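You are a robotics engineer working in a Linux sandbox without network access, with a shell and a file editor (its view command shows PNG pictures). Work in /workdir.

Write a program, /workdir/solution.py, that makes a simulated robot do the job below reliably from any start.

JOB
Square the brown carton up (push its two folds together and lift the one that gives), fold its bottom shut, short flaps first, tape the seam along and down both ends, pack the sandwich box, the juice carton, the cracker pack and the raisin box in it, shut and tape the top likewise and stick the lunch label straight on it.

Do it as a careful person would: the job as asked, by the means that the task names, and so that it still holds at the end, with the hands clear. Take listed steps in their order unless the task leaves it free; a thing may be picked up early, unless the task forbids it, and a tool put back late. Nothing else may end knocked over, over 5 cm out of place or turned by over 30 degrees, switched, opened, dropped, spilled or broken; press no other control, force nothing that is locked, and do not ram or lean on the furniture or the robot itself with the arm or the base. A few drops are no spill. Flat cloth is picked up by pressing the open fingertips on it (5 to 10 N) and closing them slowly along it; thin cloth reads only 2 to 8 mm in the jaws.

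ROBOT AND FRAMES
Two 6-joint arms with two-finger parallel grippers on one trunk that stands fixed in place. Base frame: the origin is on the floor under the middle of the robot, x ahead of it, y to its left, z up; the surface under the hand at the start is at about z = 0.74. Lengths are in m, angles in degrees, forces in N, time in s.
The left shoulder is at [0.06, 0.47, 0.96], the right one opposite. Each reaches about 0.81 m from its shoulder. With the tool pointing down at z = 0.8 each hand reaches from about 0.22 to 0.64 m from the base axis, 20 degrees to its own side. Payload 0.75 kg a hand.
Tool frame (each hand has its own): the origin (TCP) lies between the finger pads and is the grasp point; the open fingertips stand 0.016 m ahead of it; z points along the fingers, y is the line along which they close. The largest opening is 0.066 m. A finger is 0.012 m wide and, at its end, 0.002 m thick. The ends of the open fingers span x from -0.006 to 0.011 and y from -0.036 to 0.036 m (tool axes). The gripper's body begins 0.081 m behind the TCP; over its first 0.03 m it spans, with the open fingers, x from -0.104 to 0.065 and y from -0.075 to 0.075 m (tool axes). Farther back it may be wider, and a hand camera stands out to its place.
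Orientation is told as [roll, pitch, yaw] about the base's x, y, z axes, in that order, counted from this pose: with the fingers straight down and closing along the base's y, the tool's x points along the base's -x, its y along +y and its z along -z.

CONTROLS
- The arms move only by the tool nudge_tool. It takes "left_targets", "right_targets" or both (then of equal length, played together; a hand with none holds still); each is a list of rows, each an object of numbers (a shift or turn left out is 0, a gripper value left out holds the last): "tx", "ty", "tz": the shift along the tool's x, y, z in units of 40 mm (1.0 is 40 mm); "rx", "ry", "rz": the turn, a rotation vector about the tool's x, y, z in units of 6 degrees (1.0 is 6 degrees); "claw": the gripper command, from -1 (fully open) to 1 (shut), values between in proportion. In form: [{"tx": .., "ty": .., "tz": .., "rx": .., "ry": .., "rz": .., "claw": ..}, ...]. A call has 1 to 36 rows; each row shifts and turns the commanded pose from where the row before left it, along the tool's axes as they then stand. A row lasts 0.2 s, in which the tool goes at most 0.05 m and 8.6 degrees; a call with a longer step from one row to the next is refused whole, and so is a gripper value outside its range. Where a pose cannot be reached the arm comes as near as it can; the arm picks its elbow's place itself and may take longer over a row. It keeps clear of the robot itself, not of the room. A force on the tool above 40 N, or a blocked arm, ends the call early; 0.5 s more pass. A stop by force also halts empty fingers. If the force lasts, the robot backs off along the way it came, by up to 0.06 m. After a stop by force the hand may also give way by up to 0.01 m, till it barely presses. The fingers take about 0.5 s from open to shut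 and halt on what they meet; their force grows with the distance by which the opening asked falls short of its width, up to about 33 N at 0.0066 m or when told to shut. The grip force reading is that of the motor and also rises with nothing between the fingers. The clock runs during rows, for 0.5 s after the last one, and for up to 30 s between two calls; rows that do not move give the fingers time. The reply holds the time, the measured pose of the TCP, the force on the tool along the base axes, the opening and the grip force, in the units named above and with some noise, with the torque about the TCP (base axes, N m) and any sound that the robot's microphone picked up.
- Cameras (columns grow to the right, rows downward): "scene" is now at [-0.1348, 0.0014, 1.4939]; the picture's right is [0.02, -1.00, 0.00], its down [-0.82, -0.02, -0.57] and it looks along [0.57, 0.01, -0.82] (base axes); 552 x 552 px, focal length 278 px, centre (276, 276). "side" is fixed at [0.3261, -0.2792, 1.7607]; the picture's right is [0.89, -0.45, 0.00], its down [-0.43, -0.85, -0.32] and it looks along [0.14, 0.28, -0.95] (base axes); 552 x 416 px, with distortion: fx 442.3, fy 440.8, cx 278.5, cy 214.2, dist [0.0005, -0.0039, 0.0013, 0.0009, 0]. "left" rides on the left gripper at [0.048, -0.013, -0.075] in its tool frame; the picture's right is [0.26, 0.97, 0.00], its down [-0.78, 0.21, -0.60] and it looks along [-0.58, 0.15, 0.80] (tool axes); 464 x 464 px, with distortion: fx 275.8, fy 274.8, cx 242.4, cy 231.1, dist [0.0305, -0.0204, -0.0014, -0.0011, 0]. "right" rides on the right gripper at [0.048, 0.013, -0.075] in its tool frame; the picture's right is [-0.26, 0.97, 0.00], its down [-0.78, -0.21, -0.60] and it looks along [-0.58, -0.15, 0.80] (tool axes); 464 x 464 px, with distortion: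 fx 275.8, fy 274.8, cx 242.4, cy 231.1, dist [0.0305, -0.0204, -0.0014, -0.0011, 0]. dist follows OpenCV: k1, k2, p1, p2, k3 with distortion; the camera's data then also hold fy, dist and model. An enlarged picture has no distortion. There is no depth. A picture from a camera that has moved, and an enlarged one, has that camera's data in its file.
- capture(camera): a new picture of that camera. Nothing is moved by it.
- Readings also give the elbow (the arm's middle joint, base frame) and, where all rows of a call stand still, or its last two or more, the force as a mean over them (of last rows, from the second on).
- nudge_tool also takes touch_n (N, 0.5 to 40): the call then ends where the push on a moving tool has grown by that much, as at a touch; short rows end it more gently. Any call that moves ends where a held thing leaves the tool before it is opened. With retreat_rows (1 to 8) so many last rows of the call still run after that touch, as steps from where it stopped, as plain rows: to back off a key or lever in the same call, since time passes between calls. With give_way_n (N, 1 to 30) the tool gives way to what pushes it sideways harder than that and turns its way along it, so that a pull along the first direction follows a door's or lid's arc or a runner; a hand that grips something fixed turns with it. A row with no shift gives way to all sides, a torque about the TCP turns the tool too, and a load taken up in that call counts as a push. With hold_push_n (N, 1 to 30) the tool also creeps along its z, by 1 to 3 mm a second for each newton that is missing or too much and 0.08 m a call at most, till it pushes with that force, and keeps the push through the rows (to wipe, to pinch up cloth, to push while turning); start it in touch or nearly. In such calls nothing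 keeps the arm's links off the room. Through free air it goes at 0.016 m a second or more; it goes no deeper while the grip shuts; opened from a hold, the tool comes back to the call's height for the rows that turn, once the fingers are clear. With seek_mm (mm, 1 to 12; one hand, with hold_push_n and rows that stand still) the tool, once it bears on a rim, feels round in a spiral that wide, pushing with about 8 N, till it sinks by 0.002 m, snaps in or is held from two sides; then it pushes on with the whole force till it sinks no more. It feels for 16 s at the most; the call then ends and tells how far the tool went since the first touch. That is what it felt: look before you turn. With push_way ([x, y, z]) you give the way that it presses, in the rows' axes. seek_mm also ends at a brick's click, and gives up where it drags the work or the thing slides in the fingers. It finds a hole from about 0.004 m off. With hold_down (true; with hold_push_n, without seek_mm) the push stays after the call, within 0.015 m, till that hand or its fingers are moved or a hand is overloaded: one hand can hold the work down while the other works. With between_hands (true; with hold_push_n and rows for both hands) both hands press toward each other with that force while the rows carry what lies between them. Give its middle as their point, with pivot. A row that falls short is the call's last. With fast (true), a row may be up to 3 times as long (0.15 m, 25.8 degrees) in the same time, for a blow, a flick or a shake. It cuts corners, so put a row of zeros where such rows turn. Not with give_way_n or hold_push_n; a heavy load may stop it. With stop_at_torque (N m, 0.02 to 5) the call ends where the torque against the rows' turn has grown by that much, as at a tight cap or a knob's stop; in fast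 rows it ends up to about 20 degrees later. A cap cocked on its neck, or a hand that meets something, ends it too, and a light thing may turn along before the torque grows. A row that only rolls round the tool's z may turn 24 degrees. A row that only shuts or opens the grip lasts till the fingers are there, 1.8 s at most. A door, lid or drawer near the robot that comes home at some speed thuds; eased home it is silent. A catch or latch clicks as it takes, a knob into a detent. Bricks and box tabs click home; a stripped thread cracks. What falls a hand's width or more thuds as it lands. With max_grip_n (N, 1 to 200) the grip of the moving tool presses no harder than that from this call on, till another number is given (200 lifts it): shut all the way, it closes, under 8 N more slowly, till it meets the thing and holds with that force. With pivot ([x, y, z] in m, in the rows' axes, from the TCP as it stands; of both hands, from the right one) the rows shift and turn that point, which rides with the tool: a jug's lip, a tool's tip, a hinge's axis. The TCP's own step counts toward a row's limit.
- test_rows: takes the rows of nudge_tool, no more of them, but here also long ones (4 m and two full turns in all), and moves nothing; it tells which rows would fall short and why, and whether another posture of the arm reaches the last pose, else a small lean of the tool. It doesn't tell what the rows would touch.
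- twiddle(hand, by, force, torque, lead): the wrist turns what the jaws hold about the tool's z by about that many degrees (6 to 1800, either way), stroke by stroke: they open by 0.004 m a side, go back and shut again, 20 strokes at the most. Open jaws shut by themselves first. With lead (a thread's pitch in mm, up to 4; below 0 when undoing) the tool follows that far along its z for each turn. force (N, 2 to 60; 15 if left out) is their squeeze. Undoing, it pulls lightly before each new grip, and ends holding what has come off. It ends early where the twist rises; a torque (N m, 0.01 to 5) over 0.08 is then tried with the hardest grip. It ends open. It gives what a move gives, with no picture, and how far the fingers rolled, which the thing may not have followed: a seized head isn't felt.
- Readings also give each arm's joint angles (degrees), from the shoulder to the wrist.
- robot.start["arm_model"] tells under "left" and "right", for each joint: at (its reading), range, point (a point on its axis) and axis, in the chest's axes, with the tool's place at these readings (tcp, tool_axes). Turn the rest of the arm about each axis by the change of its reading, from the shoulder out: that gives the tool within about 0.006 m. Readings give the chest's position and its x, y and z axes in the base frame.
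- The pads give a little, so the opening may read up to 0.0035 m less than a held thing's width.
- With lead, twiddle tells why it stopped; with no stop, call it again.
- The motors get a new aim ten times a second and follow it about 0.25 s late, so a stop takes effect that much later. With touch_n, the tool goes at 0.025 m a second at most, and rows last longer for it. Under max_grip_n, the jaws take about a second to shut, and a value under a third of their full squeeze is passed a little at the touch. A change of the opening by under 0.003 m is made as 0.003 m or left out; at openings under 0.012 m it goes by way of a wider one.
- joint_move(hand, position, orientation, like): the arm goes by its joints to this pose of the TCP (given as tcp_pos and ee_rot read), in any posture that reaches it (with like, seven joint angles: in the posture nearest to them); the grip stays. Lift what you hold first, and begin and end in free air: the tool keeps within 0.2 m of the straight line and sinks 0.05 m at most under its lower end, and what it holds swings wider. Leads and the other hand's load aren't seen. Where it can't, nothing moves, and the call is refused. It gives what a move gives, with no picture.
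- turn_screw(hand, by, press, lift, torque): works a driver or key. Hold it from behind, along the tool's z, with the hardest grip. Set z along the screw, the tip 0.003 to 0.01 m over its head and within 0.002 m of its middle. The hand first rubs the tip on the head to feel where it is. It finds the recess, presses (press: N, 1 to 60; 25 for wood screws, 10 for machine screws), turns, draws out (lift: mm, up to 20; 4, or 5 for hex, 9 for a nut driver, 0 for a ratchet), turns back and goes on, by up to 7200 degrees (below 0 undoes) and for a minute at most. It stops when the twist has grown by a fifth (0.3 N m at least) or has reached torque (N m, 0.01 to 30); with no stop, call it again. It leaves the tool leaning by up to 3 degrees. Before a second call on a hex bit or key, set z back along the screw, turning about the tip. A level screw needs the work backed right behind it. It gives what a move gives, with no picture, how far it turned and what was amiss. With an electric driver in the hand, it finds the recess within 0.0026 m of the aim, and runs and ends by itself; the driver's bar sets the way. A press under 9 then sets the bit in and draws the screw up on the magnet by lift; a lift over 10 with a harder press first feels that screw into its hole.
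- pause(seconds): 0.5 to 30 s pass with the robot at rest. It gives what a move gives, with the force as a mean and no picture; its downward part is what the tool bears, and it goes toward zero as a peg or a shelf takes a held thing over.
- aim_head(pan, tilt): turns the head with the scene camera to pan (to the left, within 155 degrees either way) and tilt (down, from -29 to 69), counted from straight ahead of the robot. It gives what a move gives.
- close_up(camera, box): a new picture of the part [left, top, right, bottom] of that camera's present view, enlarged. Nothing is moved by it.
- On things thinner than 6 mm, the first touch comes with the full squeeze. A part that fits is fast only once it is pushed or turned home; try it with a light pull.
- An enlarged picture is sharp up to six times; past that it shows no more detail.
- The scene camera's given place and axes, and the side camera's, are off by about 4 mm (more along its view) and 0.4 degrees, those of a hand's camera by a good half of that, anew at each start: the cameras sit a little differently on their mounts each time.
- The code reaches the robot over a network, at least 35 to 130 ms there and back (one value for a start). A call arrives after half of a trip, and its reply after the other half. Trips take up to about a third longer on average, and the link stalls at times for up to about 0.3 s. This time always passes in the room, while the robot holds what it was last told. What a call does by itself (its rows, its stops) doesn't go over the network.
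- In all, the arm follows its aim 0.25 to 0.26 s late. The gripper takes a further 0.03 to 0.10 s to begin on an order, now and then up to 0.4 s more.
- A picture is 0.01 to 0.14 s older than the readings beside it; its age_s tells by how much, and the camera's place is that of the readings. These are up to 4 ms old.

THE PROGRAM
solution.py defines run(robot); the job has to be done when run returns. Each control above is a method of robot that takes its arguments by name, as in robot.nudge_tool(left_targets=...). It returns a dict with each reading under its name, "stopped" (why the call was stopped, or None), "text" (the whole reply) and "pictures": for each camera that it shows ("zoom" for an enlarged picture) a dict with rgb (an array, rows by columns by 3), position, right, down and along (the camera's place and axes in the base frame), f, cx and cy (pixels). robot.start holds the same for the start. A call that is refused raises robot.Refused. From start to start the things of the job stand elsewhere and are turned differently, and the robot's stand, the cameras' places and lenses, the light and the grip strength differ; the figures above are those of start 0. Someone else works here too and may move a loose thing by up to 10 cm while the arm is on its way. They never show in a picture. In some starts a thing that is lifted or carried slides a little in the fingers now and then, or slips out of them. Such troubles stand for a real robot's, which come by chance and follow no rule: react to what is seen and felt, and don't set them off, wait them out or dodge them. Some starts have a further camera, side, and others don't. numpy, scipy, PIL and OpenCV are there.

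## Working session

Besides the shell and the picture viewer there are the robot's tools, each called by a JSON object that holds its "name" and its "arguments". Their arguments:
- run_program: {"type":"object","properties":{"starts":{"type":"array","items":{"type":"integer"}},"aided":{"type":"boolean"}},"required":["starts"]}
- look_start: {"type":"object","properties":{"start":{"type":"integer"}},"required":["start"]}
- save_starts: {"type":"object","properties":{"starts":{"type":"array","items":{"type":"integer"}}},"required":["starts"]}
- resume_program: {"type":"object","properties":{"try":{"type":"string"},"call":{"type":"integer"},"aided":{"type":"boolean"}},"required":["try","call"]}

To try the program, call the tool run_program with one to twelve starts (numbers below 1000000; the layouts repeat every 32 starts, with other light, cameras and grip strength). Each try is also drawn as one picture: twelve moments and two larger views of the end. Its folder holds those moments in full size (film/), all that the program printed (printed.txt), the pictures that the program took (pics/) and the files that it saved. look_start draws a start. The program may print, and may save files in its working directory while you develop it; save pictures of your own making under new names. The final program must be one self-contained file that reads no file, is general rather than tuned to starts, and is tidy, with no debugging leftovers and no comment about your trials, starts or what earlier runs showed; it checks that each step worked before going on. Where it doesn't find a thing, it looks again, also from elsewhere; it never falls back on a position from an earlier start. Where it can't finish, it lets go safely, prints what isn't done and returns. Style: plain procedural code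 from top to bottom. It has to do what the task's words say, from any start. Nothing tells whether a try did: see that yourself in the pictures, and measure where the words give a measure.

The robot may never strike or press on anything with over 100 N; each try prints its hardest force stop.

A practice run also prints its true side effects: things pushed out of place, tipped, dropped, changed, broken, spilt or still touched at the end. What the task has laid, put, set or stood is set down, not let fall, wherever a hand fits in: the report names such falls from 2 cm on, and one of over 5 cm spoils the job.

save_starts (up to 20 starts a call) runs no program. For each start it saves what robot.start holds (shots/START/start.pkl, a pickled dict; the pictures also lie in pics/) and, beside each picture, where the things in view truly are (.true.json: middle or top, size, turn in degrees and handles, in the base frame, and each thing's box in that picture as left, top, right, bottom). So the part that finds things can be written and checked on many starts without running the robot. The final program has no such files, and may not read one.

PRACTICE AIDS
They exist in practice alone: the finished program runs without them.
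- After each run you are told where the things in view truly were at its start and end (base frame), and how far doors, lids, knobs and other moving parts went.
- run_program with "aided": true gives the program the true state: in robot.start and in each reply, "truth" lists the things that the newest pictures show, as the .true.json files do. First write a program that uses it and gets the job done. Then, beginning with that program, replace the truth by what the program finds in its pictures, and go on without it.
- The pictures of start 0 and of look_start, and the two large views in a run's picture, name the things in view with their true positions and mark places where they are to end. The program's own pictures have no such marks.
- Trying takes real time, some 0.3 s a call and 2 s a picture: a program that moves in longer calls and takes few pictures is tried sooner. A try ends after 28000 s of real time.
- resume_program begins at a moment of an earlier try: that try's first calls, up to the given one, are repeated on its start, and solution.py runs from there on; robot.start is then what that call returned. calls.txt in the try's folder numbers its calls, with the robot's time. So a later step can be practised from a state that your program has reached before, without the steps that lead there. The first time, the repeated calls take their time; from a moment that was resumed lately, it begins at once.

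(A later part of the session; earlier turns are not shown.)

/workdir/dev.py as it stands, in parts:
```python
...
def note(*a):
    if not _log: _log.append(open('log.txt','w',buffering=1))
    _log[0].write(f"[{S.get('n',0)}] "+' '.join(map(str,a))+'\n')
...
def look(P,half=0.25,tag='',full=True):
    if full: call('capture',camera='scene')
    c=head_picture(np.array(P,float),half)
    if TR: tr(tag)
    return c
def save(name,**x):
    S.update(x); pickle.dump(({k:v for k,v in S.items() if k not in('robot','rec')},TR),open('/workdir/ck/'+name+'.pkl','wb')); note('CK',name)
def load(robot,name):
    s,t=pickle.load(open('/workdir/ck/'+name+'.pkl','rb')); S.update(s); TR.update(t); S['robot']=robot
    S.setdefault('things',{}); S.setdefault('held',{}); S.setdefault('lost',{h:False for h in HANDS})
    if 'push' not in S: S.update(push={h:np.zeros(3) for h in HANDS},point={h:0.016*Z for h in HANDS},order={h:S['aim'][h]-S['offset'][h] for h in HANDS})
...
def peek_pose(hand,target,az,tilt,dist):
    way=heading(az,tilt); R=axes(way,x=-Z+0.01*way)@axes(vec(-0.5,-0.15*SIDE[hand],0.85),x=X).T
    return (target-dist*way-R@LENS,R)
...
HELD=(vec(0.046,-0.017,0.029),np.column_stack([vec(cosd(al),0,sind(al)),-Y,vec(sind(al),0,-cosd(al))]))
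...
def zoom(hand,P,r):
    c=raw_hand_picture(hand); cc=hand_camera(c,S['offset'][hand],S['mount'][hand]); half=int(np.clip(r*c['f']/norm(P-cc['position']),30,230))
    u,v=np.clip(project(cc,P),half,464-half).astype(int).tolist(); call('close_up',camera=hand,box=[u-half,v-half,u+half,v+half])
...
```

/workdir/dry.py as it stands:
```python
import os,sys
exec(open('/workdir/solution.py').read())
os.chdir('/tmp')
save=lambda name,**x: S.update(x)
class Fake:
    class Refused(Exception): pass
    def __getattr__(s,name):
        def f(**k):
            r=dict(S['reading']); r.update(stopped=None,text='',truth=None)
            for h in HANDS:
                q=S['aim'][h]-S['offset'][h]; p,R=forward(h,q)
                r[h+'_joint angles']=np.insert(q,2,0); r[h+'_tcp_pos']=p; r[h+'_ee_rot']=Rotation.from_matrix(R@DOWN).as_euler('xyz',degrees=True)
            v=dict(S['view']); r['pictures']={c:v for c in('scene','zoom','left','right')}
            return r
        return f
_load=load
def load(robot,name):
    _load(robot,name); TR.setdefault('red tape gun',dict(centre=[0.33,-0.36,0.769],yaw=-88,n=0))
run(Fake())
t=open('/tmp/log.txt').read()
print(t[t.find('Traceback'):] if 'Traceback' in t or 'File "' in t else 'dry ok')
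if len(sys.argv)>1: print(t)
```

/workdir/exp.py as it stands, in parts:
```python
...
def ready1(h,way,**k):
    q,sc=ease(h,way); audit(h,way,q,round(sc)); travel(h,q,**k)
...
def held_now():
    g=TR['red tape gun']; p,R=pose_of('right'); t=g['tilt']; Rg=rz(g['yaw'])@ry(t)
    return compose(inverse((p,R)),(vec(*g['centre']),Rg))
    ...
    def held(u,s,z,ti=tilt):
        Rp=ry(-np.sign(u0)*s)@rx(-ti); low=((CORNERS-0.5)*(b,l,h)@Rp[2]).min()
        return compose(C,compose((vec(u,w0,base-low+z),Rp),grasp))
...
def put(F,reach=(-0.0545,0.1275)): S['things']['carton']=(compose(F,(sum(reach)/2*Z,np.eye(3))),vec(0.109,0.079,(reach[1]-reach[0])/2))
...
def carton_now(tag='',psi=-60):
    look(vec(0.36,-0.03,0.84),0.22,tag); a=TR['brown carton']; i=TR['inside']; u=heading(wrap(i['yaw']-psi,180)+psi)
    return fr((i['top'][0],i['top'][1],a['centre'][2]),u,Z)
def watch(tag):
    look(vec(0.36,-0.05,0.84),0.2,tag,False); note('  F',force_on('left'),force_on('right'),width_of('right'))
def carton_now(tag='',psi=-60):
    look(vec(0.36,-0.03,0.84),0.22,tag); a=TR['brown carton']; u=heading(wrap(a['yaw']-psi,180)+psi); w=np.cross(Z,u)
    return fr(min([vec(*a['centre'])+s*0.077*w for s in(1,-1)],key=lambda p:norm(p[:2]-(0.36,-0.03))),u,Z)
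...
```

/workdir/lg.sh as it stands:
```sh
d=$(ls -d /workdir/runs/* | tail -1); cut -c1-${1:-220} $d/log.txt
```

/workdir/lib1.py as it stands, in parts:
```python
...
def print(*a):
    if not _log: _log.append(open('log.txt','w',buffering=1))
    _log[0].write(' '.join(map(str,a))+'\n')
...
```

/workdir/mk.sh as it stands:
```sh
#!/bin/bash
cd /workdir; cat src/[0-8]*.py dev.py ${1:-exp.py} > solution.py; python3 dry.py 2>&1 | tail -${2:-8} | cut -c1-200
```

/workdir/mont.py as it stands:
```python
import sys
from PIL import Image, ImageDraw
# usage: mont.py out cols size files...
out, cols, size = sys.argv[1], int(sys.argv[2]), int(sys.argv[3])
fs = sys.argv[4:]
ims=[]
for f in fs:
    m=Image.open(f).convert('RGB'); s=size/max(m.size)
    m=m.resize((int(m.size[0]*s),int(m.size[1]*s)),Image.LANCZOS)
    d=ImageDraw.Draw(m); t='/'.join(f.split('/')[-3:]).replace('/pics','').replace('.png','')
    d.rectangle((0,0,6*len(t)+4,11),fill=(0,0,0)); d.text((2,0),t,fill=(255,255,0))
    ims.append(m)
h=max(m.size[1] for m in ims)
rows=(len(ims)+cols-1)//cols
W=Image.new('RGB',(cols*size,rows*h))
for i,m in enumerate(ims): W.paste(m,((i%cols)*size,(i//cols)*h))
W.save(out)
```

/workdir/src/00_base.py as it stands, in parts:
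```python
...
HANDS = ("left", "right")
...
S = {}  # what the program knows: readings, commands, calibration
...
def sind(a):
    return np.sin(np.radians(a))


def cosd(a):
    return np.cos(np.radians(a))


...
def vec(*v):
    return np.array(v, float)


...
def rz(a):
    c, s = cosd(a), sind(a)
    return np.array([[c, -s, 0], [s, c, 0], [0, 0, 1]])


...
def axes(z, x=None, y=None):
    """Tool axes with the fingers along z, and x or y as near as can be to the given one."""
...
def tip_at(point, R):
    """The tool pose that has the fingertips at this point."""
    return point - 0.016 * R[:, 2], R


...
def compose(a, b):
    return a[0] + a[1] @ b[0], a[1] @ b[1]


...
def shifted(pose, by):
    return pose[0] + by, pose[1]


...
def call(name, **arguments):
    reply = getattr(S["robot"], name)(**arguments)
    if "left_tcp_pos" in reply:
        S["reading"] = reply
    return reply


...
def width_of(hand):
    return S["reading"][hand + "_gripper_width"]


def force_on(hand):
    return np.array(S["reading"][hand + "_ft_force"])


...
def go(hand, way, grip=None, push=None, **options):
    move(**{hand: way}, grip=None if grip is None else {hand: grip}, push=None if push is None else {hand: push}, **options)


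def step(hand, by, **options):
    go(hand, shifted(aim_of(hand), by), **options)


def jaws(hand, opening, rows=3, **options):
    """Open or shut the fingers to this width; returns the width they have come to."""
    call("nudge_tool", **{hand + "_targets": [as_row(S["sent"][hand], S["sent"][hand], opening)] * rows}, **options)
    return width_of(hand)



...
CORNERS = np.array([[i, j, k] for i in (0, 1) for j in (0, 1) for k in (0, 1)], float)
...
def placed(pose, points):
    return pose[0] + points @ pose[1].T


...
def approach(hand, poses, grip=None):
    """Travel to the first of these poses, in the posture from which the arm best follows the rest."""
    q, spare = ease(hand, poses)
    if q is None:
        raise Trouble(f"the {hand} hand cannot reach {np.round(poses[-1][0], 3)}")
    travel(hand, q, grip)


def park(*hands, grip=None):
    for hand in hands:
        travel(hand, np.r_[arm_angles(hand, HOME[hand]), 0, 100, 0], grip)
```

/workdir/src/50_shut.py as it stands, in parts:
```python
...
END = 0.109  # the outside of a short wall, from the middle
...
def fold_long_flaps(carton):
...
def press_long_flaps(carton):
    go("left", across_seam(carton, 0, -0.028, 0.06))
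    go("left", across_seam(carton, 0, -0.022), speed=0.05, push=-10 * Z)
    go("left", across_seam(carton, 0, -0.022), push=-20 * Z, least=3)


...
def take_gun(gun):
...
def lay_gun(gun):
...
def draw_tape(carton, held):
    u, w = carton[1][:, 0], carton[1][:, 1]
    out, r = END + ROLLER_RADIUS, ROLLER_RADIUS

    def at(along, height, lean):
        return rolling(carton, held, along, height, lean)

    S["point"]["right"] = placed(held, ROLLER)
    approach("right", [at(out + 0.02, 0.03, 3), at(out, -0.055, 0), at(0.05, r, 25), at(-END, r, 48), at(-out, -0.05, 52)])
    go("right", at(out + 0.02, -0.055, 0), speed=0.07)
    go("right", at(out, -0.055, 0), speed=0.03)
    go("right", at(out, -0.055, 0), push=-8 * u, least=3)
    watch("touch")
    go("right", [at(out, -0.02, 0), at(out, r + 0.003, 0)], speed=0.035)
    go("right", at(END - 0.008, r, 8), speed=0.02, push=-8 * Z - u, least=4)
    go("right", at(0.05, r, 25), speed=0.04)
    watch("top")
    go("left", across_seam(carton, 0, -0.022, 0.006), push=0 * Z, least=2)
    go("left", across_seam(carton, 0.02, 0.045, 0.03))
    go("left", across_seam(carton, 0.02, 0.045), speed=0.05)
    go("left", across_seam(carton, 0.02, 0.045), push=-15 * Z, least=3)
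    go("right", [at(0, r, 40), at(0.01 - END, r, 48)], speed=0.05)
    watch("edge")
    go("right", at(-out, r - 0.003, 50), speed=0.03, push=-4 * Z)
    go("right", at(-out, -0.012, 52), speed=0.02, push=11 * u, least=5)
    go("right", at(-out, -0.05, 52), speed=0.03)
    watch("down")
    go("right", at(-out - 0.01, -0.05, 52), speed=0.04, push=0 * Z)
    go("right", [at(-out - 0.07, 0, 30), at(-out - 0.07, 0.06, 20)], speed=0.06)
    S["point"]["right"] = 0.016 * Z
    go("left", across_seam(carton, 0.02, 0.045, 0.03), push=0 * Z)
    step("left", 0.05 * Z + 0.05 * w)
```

{"name": "resume_program", "arguments": {"try": "049_start13", "call": 437, "aided": true}}

```text
start 13: the program ran to its end; ended at 831 s after 12 calls; force stops 0; side effects: none; picture: runs/050_start13/film.png
truly, at the start (base frame, m): brown carton middle [0.434, 0.088, 0.742], turned -79.0 degrees; sandwich box middle [0.519, 0.501, 0.764], turned 3.0 degrees; brown carton inside top [0.391, 0.079, 0.818], turned -79.0 degrees; juice carton middle [0.524, 0.423, 0.763], turned 3.0 degrees; cracker pack middle [0.527, 0.35, 0.758], turned 3.0 degrees; raisin box middle [0.531, 0.28, 0.755], turned 3.0 degrees; lunch label middle [0.506, -0.289, 0.815], turned -84.0 degrees; brown carton back bottom flap middle [0.375, -0.076, 0.751], turned to 0.0 degrees (shut 90.0, open 0.0); brown carton back wall middle [0.462, -0.06, 0.751], turned to 178.0 degrees (shut 90.0, open 0.0); brown carton front bottom flap middle [0.347, 0.071, 0.742], turned to 0.0 degrees (shut 90.0, open 0.0); brown carton left bottom flap middle [0.345, 0.102, 0.748], turned to 0.0 degrees (shut 90.0, open 0.0); brown carton left wall middle [0.429, 0.117, 0.748], turned to 2.0 degrees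 (shut 90.0, open 0.0); brown carton back top flap middle [0.549, -0.043, 0.751], turned to 0.0 degrees (shut 90.0, open 0.0); brown carton front top flap middle [0.522, 0.104, 0.742], turned to 0.0 degrees (shut 90.0, open 0.0); brown carton left top flap middle [0.512, 0.133, 0.748], turned to 0.0 degrees (shut 90.0, open 0.0); lunch tray middle [0.525, 0.393, 0.745], turned 3.0 degrees
truly, at the end (base frame, m): brown carton middle [0.39, 0.013, 0.792], turned -28.0 degrees; brown carton inside top [0.353, -0.054, 0.748], turned -28.0 degrees; juice carton middle [0.397, -0.077, 0.766], turned 65.0 degrees; cracker pack middle [0.553, 0.435, 0.758], turned 3.0 degrees; raisin box middle [0.359, -0.035, 0.755], turned 64.0 degrees; lunch label middle [0.506, -0.289, 0.815], turned -84.0 degrees; red tape gun middle [0.366, -0.369, 0.769], turned -88.0 degrees; brown carton back top flap middle [0.331, -0.096, 0.867], turned to 50.8 degrees (shut 90.0, open 0.0); brown carton back wall middle [0.317, -0.122, 0.792], turned to 90.4 degrees (shut 90.0, open 0.0)
truly, parts that move: brown carton back bottom flap turns from 90 (shut) to 0 (open) degrees: 0 at the start, 0 to 90.1 on the way, 90 at the end; brown carton back wall turns from 90 (shut) to 0 (open) degrees: 178 at the start, 90.4 to 178 on the way, 90.4 at the end; brown carton front bottom flap turns from 90 (shut) to 0 (open) degrees: 0 at the start, 0 to 90 on the way, 90 at the end; brown carton left bottom flap turns from 90 (shut) to 0 (open) degrees: 0 at the start, 0 to 89.7 on the way, 89.7 at the end; brown carton left wall turns from 90 (shut) to 0 (open) degrees: 2 at the start, 2 to 89.6 on the way, 89.6 at the end; brown carton back top flap turns from 90 (shut) to 0 (open) degrees: 0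 at the start, -1.3 to 90.3 on the way, 50.8 at the end; brown carton front top flap turns from 90 (shut) to 0 (open) degrees: 0 at the start, 0 to 90.3 on the way, 52.9 at the end; brown carton left top flap turns from 90 (shut) to 0 (open) degrees: 0 at the start, 0 to 97.2 on the way, 87.4 at the end
```

```bash
cd /workdir && ./lg.sh 200 | grep -v q0; d=$(ls -d runs/* | tail -1); python3 mont.py v/a.png 2 600 $(ls $d/pics/*zoom.png | tail -n 2)
```

```text
[439]  c[0.39, 0.013, 0.792] y-28.0 t90 btf=51
```

View /workdir/v/a.png

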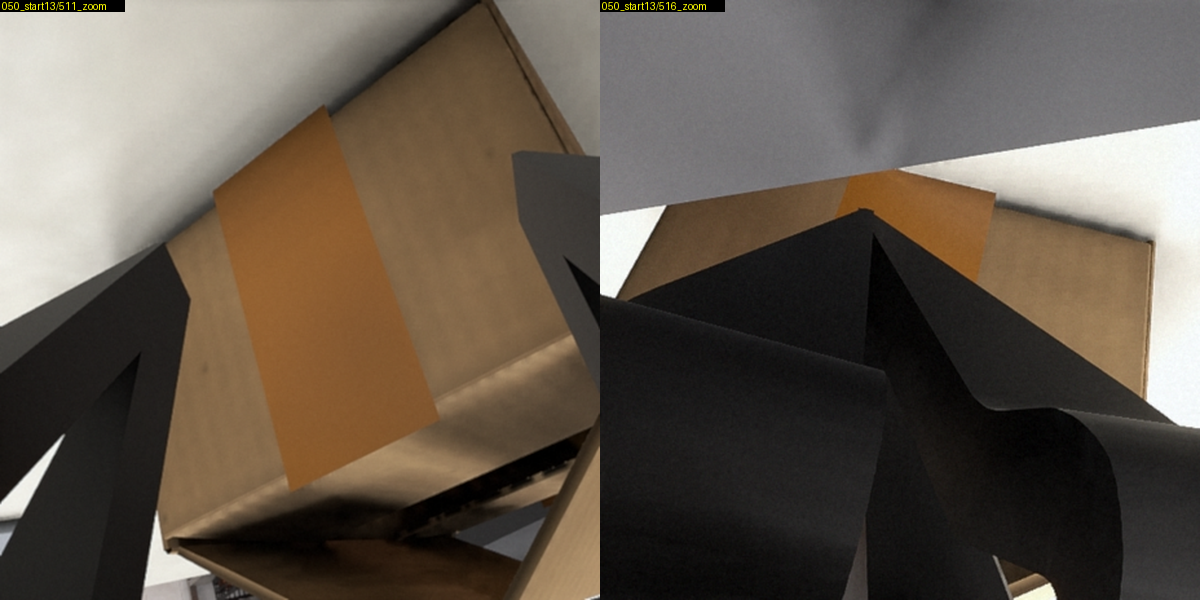

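```bash
cd /workdir
sed -i 's/across_seam(carton, 0, -0.028, 0.06)/across_seam(carton, 0, -0.04, 0.06)/; s/across_seam(carton, 0, -0.022/across_seam(carton, 0, -0.032/g; s/-0.055, 0)/-0.048, 0)/g; s/-0.05, 52)/-0.046, 52)/g' src/50_shut.py
cat exp_head.py - > exp.py <<'E'
def main(robot):
    load(robot,'t'); fake=type(robot).__name__=='Fake'
    C=carton_now('yawed'); note(C[0])
    put(C); fold_long_flaps(C); C=carton_now('roof'); press_long_flaps(C); C=carton_now('ruler'); put(C,(-0.0545,0.0545)); park('right'); save('u')
    look(vec(0.36,-0.36,0.77),0.2); g=TR['red tape gun']; G=(vec(*g['centre']),rz(g['yaw']))
    take_gun(G); look(vec(0.36,-0.3,0.9),0.25); held=S['HELD'] if fake else held_now(); note(held[0],TR['red tape gun']['tilt']); save('v',HELD=held,G=G)
    S['held']['right']=placed(held,(CORNERS-0.5)*(0.307,0.125,0.058))
    draw_tape(C,held); lay_gun(G); del S['held']['right']; park(*HANDS,grip=0.066); look(C[0],0.16,'end'); save('w')
    P=vec(0.46,-0.294,0.812); look(P+0.03*X,0.08,'',False); note(TR['lunch label'])
    for h,az,ti,d in(('right',70,72,0.17),('right',10,62,0.19)):
        approach(h,[peek_pose(h,P,az,ti,d)]); call('pause',seconds=0.5); zoom(h,P,0.06)
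E
./mk.sh
```

```text
dry ok
```

{"name": "resume_program", "arguments": {"try": "048_start13", "call": 363, "aided": true}}

```text
start 13: the program ran to its end; ended at 822 s after 85 calls; force stops 0; side effects: none; picture: runs/051_start13/film.png
truly, at the start (base frame, m): brown carton middle [0.434, 0.088, 0.742], turned -79.0 degrees; sandwich box middle [0.519, 0.501, 0.764], turned 3.0 degrees; brown carton inside top [0.391, 0.079, 0.818], turned -79.0 degrees; juice carton middle [0.524, 0.423, 0.763], turned 3.0 degrees; cracker pack middle [0.527, 0.35, 0.758], turned 3.0 degrees; raisin box middle [0.531, 0.28, 0.755], turned 3.0 degrees; lunch label middle [0.506, -0.289, 0.815], turned -84.0 degrees; brown carton back bottom flap middle [0.375, -0.076, 0.751], turned to 0.0 degrees (shut 90.0, open 0.0); brown carton back wall middle [0.462, -0.06, 0.751], turned to 178.0 degrees (shut 90.0, open 0.0); brown carton front bottom flap middle [0.347, 0.071, 0.742], turned to 0.0 degrees (shut 90.0, open 0.0); brown carton left bottom flap middle [0.345, 0.102, 0.748], turned to 0.0 degrees (shut 90.0, open 0.0); brown carton left wall middle [0.429, 0.117, 0.748], turned to 2.0 degrees (shut 90.0, open 0.0); brown carton back top flap middle [0.549, -0.043, 0.751], turned to 0.0 degrees (shut 90.0, open 0.0); brown carton front top flap middle [0.522, 0.104, 0.742], turned to 0.0 degrees (shut 90.0, open 0.0); brown carton left top flap middle [0.512, 0.133, 0.748], turned to 0.0 degrees (shut 90.0, open 0.0); lunch tray middle [0.525, 0.393, 0.745], turned 3.0 degrees
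truly, at the end (base frame, m): brown carton middle [0.391, 0.018, 0.792], turned -29.0 degrees; brown carton inside top [0.354, -0.049, 0.748], turned -29.0 degrees; juice carton middle [0.397, -0.073, 0.766], turned 64.0 degrees; cracker pack middle [0.553, 0.435, 0.758], turned 3.0 degrees; raisin box middle [0.36, -0.03, 0.755], turned 63.0 degrees; lunch label middle [0.506, -0.289, 0.815], turned -84.0 degrees; red tape gun middle [0.365, -0.37, 0.769], turned -88.0 degrees; label feeder middle [0.532, -0.287, 0.777], turned -84.0 degrees; brown carton back wall middle [0.317, -0.116, 0.792], turned to 90.4 degrees (shut 90.0, open 0.0); brown carton back top flap middle [0.336, -0.083, 0.843], turned to 90.0 degrees (shut 90.0, open 0.0); brown carton right top flap middle [0.414, -0.083, 0.839], turned to 90.0 degrees (shut 90.0, open 0.0); brown carton right wall middle [0.447, -0.101, 0.792], turned to 89.6 degrees (shut 90.0, open 0.0); brown carton right bottom flap middle [0.414, -0.083, 0.745], turned to 89.7 degrees (shut 90.0, open 0.0); brown carton back bottom flap middle [0.336, -0.083, 0.742], turned to 90.0 degrees (shut 90.0, open 0.0); brown carton front top flap middle [0.373, -0.015, 0.843], turned to 90.3 degrees (shut 90.0, open 0.0); brown carton left top flap middle [0.294, -0.015, 0.839], turned to 90.0 degrees (shut 90.0, open 0.0)
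truly, parts that move: brown carton back bottom flap turns from 90 (shut) to 0 (open) degrees: 0 at the start, 0 to 90.1 on the way, 90 at the end; brown carton back wall turns from 90 (shut) to 0 (open) degrees: 178 at the start, 90.4 to 178 on the way, 90.4 at the end; brown carton front bottom flap turns from 90 (shut) to 0 (open) degrees: 0 at the start, 0 to 90 on the way, 90 at the end; brown carton left bottom flap turns from 90 (shut) to 0 (open) degrees: 0 at the start, 0 to 89.7 on the way, 89.7 at the end; brown carton left wall turns from 90 (shut) to 0 (open) degrees: 2 at the start, 2 to 89.6 on the way, 89.6 at the end; brown carton back top flap turns from 90 (shut) to 0 (open) degrees: 0 at the start, -1.4 to 90.3 on the way, 90 at the end; brown carton front top flap turns from 90 (shut) to 0 (open) degrees: 0 at the start, 0 to 90.3 on the way, 90.3 at the end; brown carton left top flap turns from 90 (shut) to 0 (open) degrees: 0 at the start, 0 to 97.4 on the way, 90 at the end
```

```bash
cd /workdir && ./lg.sh 200 | grep -v q0 | tail -n +6; d=$(ls -d runs/* | tail -1); python3 mont.py v/a.png 4 400 $(ls $d/pics/*zoom.png | tail -n 8)
```

```text
[383]   F [-1.9  1.1  1.2] [ 0.1 -0.8  5.9] 0.0
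[391] roof c[0.391, 0.018, 0.792] y-29.0 t90 bbf=90 btf=52 fbf=90 ftf=49 ltf=87 lw=90 rbf=90 rtf=87
[396] ruler c[0.391, 0.018, 0.792] y-29.0 t90 bbf=90 btf=90 fbf=90 ftf=90 lbf=90 ltf=90 lw=90 rtf=90
[399] CK u
[401]  c[0.391, 0.018, 0.792] y-29.0 t90 bbf=90 btf=90 fbf=90 ftf=90 lbf=90 ltf=90 lw=90 rtf=90
[407]  c[0.391, 0.018, 0.792] y-29.0 t90 bbf=90 btf=90 fbf=90 ftf=90 ltf=90 lw=90 rtf=90
[407] [ 0.0461 -0.0225  0.0309] 46
[407] CK v
[411] heard: rip
[412] touch c[0.391, 0.018, 0.792] y-29.0 t90 bbf=90 btf=90 fbf=90 ftf=90 ltf=90 lw=90 rtf=90
[412]   F [ 0.3  2.4 23.8] [14.5  3.1 -2.8] 0.0224
[413] heard: snap, rip, rip
[415] heard: rip
[416] top c[0.391, 0.018, 0.792] y-29.0 t90 bbf=90 btf=90 fbf=90 ftf=90 ltf=90 lw=90 rtf=90
[416]   F [ 0.6  1.3 22.4] [ 1.3 -0.7  7.6] 0.0215
[421] heard: rip, rip, rip
[422] edge c[0.391, 0.018, 0.792] y-29.0 t90 btf=90 fbf=90 ftf=90 lbf=90 ltf=90 rbf=90 rtf=90 rw=90
[422]   F [ 3.6 -2.2 15.9] [  1.8 -11.4   0.6] 0.0218
[424] heard: rip
[426] down c[0.391, 0.018, 0.792] y-29.0 t90 btf=90 fbf=90 ftf=90 lbf=90 ltf=90 rbf=90 rtf=90 rw=90
[426]   F [ 2.9 -3.3 14.6] [-13.2  11.6  13.9] 0.0215
[428] heard: snap
[439] end c[0.391, 0.018, 0.792] y-29.0 t90 btf=90
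[439] CK w
[440]  c[0.391, 0.018, 0.792] y-29.0 t90 btf=90
[440] {'name': 'lunch label', 'centre': [0.506, -0.289, 0.815], 'size': [0.076, 0.114, 0.0], 'yaw': -84.0, 'tilt': 0, 'foot_top_z': [0.814, 0.816], 'n': 440}
```

View /workdir/v/a.png

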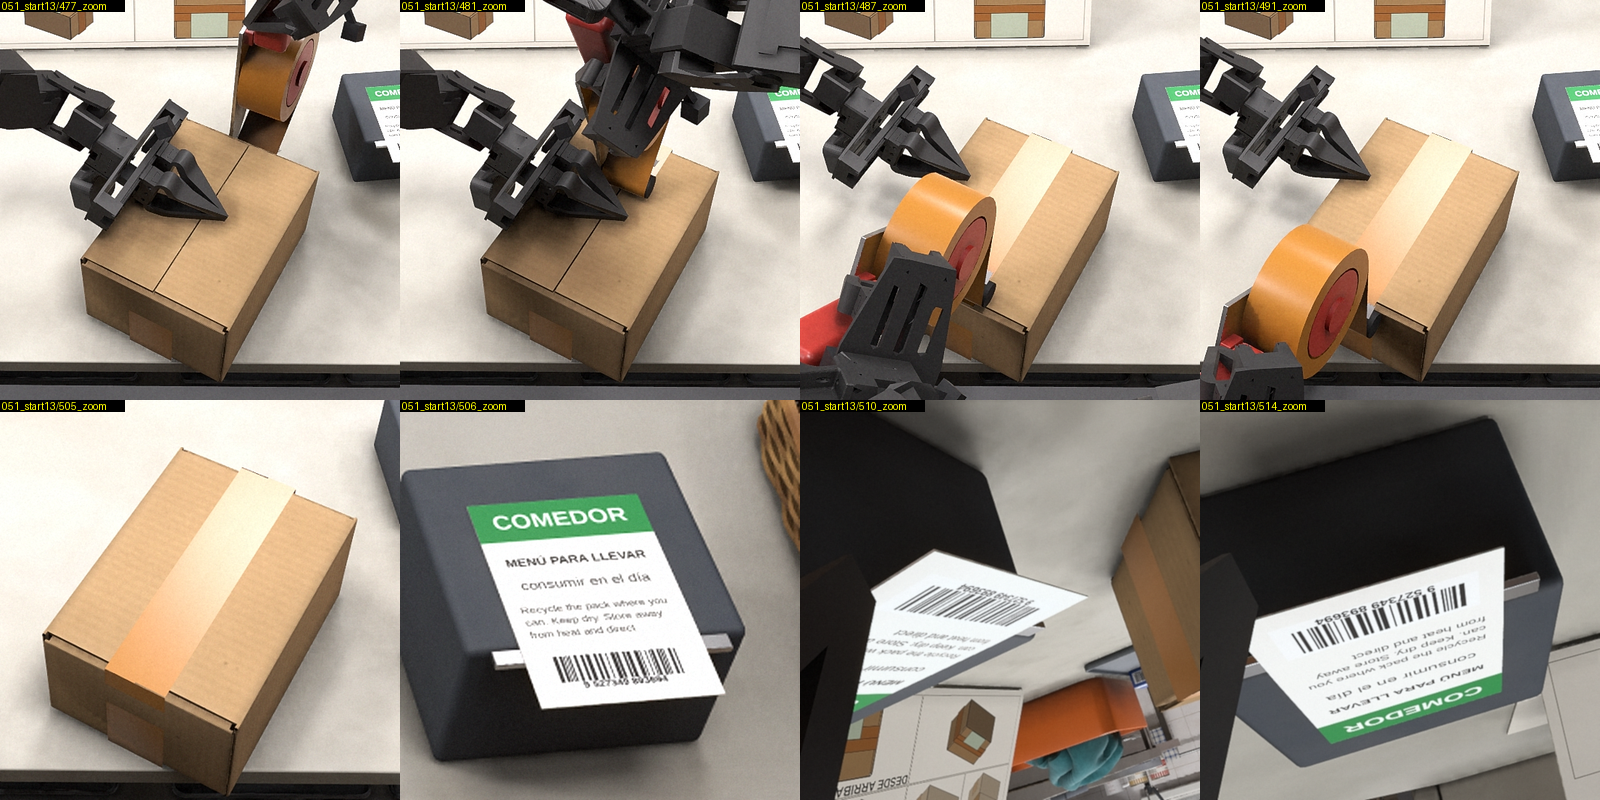

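```bash
cd /workdir && python3 - <<'E'
s=open('src/50_shut.py').read()
a=s.index('    go("right", [at(0, r, 40)'); b=s.index('    go("right", [at(-out - 0.07, 0, 30)')
s=s[:a]+'''    go("right", [at(0, r, 38), at(-END, r, 50)], speed=0.05)
    watch("edge")
    go("right", at(-out - 0.008, r - 0.002, 58), speed=0.03, push=-2 * Z)
    go("right", at(-out - 0.008, -0.008, 63), speed=0.03, push=0 * Z)
    go("right", at(-out, -0.008, 63), speed=0.02, push=10 * u, least=5)
    watch("wall")
    go("right", at(-out, -0.048, 63), speed=0.03)
    watch("down")
    go("right", at(-out - 0.01, -0.046, 60), speed=0.04, push=0 * Z)
'''+s[b:].replace("at(-out - 0.07, 0, 30)","at(-out - 0.07, 0, 35)")
s=s.replace("at(-END, r, 48), at(-out, -0.046, 52)]","at(-END, r, 50), at(-out, -0.046, 63)]")
open('src/50_shut.py','w').write(s)
E
cat exp_head.py - > exp.py <<'E'
def main(robot):
    load(robot,'v'); held=S['HELD']; G=S['G']; C=carton_now()
    S['held']['right']=placed(held,(CORNERS-0.5)*(0.307,0.125,0.058))
    draw_tape(C,held); lay_gun(G); del S['held']['right']; park(*HANDS,grip=0.066); look(C[0],0.16,'end'); save('w')
    t=TR['lunch label']; Lb=(vec(*t['centre']),rz(t['yaw']+90)); ga=33
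    grasp=tip_at(vec(-0.057+0.011,0,0),axes(X*cosd(ga)-Z*sind(ga),x=Y)); g=compose(Lb,grasp); a=Lb[1][:,0]
    def see(tag): look(Lb[0],0.1,tag,False); note(TR['lunch label'],force_on('right'),width_of('right')); call('capture',camera='right')
    ready1('right',[shifted(g,0.04*Z-0.04*a),g],grip=0.036); go('right',shifted(g,-0.025*a)); go('right',g,speed=0.04); see('open'); save('x')
    jaws('right',0,4); see('shut')
    step('right',0.02*Z,speed=0.03); see('up'); step('right',0.03*Z-0.01*a,speed=0.03); see('up'); step('right',0.06*Z-0.03*a,speed=0.05); see('up'); save('y')
E
./mk.sh; python3 dry.py v | grep q0
```

```text
dry ok
[443] 22 right q0 [ 40.  10. 145.  50. -38.  68.] q1 [ 36.  22. 138.  39. -41.  75.] minq5 38 minq3 138 jump 12
```

{"name": "resume_program", "arguments": {"try": "051_start13", "call": 407, "aided": true}}

```text
start 13: the program ran to its end; ended at 833 s after 55 calls; force stops 0; side effects: lunch label is still touched; picture: runs/052_start13/film.png
truly, at the start (base frame, m): brown carton middle [0.434, 0.088, 0.742], turned -79.0 degrees; sandwich box middle [0.519, 0.501, 0.764], turned 3.0 degrees; brown carton inside top [0.391, 0.079, 0.818], turned -79.0 degrees; juice carton middle [0.524, 0.423, 0.763], turned 3.0 degrees; cracker pack middle [0.527, 0.35, 0.758], turned 3.0 degrees; raisin box middle [0.531, 0.28, 0.755], turned 3.0 degrees; lunch label middle [0.506, -0.289, 0.815], turned -84.0 degrees; brown carton back bottom flap middle [0.375, -0.076, 0.751], turned to 0.0 degrees (shut 90.0, open 0.0); brown carton back wall middle [0.462, -0.06, 0.751], turned to 178.0 degrees (shut 90.0, open 0.0); brown carton front bottom flap middle [0.347, 0.071, 0.742], turned to 0.0 degrees (shut 90.0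, open 0.0); brown carton left bottom flap middle [0.345, 0.102, 0.748], turned to 0.0 degrees (shut 90.0, open 0.0); brown carton left wall middle [0.429, 0.117, 0.748], turned to 2.0 degrees (shut 90.0, open 0.0); brown carton back top flap middle [0.549, -0.043, 0.751], turned to 0.0 degrees (shut 90.0, open 0.0); brown carton front top flap middle [0.522, 0.104, 0.742], turned to 0.0 degrees (shut 90.0, open 0.0); brown carton left top flap middle [0.512, 0.133, 0.748], turned to 0.0 degrees (shut 90.0, open 0.0); lunch tray middle [0.525, 0.393, 0.745], turned 3.0 degrees
truly, at the end (base frame, m): brown carton middle [0.391, 0.018, 0.792], turned -29.0 degrees; brown carton inside top [0.354, -0.049, 0.748], turned -29.0 degrees; juice carton middle [0.397, -0.073, 0.766], turned 64.0 degrees; cracker pack middle [0.553, 0.435, 0.758], turned 3.0 degrees; raisin box middle [0.36, -0.03, 0.754], turned 63.0 degrees; lunch label middle [0.454, -0.297, 0.896], turned -85.0 degrees; red tape gun middle [0.367, -0.373, 0.769], turned -87.0 degrees; label feeder middle [0.532, -0.287, 0.777], turned -84.0 degrees; brown carton right top flap middle [0.414, -0.083, 0.839], turned to 90.0 degrees (shut 90.0, open 0.0); brown carton back top flap middle [0.335, -0.083, 0.843], turned to 90.2 degrees (shut 90.0, open 0.0); brown carton back wall middle [0.317, -0.116, 0.792], turned to 90.4 degrees (shut 90.0, open 0.0); brown carton right bottom flap middle [0.414, -0.083, 0.745], turned to 89.7 degrees (shut 90.0, open 0.0); brown carton back bottom flap middle [0.335, -0.083, 0.742], turned to 90.0 degrees (shut 90.0, open 0.0); brown carton front top flap middle [0.373, -0.015, 0.843], turned to 90.3 degrees (shut 90.0, open 0.0); brown carton left top flap middle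 [0.294, -0.015, 0.839], turned to 90.0 degrees (shut 90.0, open 0.0); brown carton front bottom flap middle [0.373, -0.015, 0.742], turned to 90.0 degrees (shut 90.0, open 0.0)
truly, parts that move: brown carton back bottom flap turns from 90 (shut) to 0 (open) degrees: 0 at the start, 0 to 90.1 on the way, 90 at the end; brown carton back wall turns from 90 (shut) to 0 (open) degrees: 178 at the start, 90.4 to 178 on the way, 90.4 at the end; brown carton front bottom flap turns from 90 (shut) to 0 (open) degrees: 0 at the start, 0 to 90 on the way, 90 at the end; brown carton left bottom flap turns from 90 (shut) to 0 (open) degrees: 0 at the start, 0 to 89.7 on the way, 89.7 at the end; brown carton left wall turns from 90 (shut) to 0 (open) degrees: 2 at the start, 2 to 89.6 on the way, 89.6 at the end; brown carton back top flap turns from 90 (shut) to 0 (open) degrees: 0 at the start, -1.4 to 90.3 on the way, 90.2 at the end; brown carton front top flap turns from 90 (shut) to 0 (open) degrees: 0 at the start, 0 to 90.3 on the way, 90.3 at the end; brown carton left top flap turns from 90 (shut) to 0 (open) degrees: 0 at the start, 0 to 97.4 on the way, 90 at the end
```

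```bash
cd /workdir && ./lg.sh 240 | grep -v -e q0 -e ' c\['; d=$(ls -d runs/* | tail -1); python3 mont.py v/a.png 4 400 $(ls $d/pics/*.png | grep -e zoom -e right | tail -n 12)
```

```text
[413] heard: rip
[414]   F [-0.3  2.4 23.9] [13.6  1.5 -2.8] 0.0231
[415] heard: snap, rip, rip
[418]   F [ 1.9  0.4 21.3] [ 1.2  1.5 10.1] 0.0218
[423] heard: snap, rip, rip, rip, rip
[424]   F [ 2.5 -1.8 14.7] [  1.7 -11.6   3. ] 0.0224
[427] heard: rip
[428]   F [ 3.  -3.2 15.8] [-10.1  15.6  -5.7] 0.0221
[429] heard: rip, snap, rip
[430]   F [ 2.9 -2.4 15.3] [-7.4  4.3  0.8] 0.0221
[432] heard: snap
[443] CK w
[449] {'name': 'lunch label', 'centre': [0.506, -0.289, 0.815], 'size': [0.076, 0.114, 0.0], 'yaw': -84.0, 'tilt': 0, 'foot_top_z': [0.814, 0.816], 'n': 449} [-6.  -3.   4.2] 0.0356
[450] CK x
[452] {'name': 'lunch label', 'centre': [0.509, -0.289, 0.824], 'size': [0.076, 0.114, 0.0], 'yaw': -85.0, 'tilt': 0, 'foot_top_z': [0.815, 0.833], 'n': 452} [-14.3  -6.8  18.7] 0.0007
[455] {'name': 'lunch label', 'centre': [0.506, -0.291, 0.83], 'size': [0.076, 0.114, 0.0], 'yaw': -85.0, 'tilt': 14, 'foot_top_z': [0.815, 0.846], 'n': 455} [ 5.5  4.7 -7.8] 0.0003
[458] {'name': 'lunch label', 'centre': [0.491, -0.294, 0.845], 'size': [0.076, 0.114, 0.0], 'yaw': -85.0, 'tilt': 33, 'foot_top_z': [0.815, 0.875], 'n': 458} [ 5.5  4.1 -7. ] 0.0003
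[461] {'name': 'lunch label', 'centre': [0.454, -0.298, 0.896], 'size': [0.076, 0.114, 0.0], 'yaw': -85.0, 'tilt': 45, 'foot_top_z': [0.858, 0.934], 'n': 461} [ 6.3  5.1 -3.6] 0.0003
[462] CK y
```

View /workdir/v/a.png

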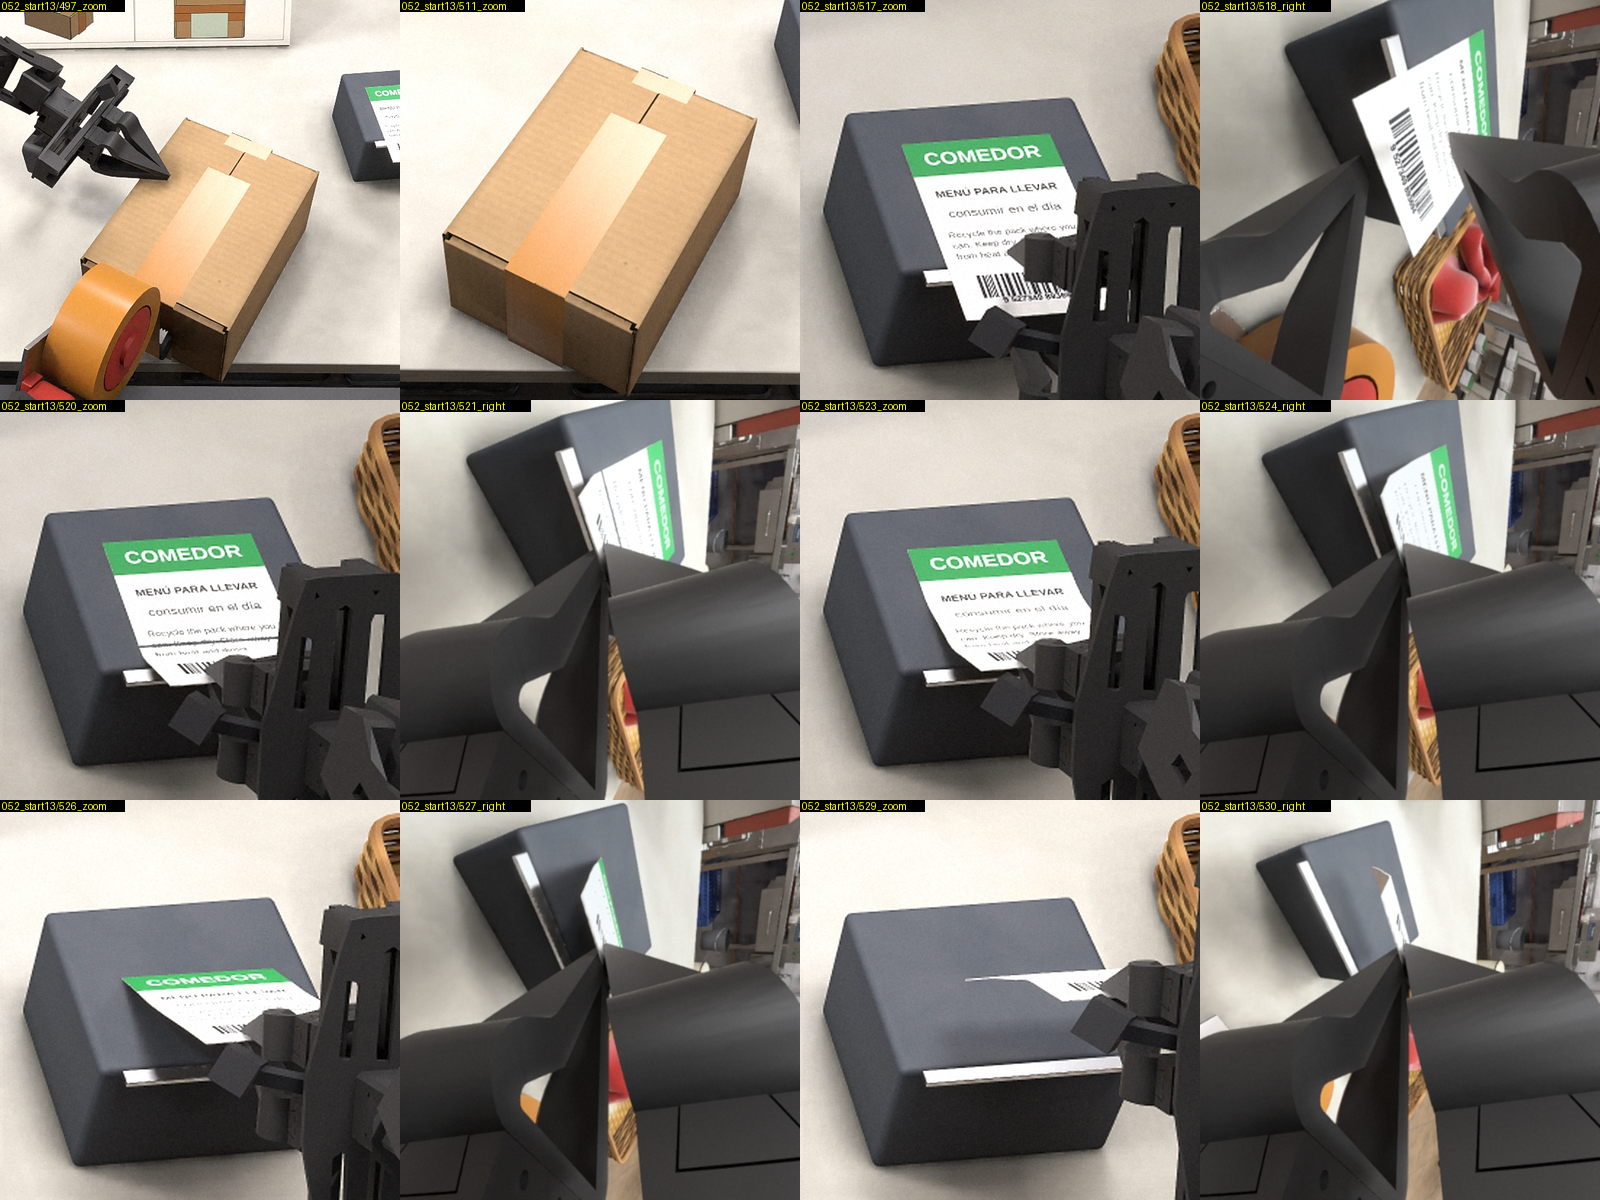

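```bash
cd /workdir
python3 - <<'E'
import json,glob
for f in glob.glob('shots/0/pics/*scene*.true.json')+glob.glob('start0/pics/*scene*.json'):
    t=json.load(open(f)); 
    if isinstance(t,dict):
        print(f,list(t.keys()))
        for k,v in t.items():
            if k not in('things',): print('  ',k,str(v)[:600])
        for x in t.get('things',[]):
            if 'label' in x['name'] or 'goal' in str(x): print('  ',x)
    else:
        for x in t:
            if 'label' in x['name'] or 'goal' in str(x): print('  ',x)
E
python3 - <<'E'
from PIL import Image
m=Image.open('/workdir/runs/045_start13/pics/274_zoom.png'); print(m.size); w=m.size[0]
m.crop((0,0,int(w*0.68),int(w*0.34))).resize((1200,600),Image.LANCZOS).save('/workdir/v/a.png')
E
```

```text
shots/0/pics/000_scene.true.json ['time_s', 'things']
   time_s 0.0
   {'name': 'lunch label', 'centre': [0.543, -0.368, 0.815], 'size': [0.076, 0.114, 0.0], 'yaw': -102.0, 'tilt': 0, 'foot_top_z': [0.814, 0.816], 'box': [376, 212, 400, 239]}
start0/pics/000_scene.json ['position', 'right', 'down', 'along', 'f', 'cx', 'cy', 'age_s']
   position [-0.1348, 0.0014, 1.4939]
   right [0.0188, -0.9998, 0.0]
   down [-0.8244, -0.0155, -0.5658]
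   along [0.5657, 0.0107, -0.8246]
   f 278.1
   cx 276.0
   cy 276.0
   age_s 0.139
(552, 552)
```

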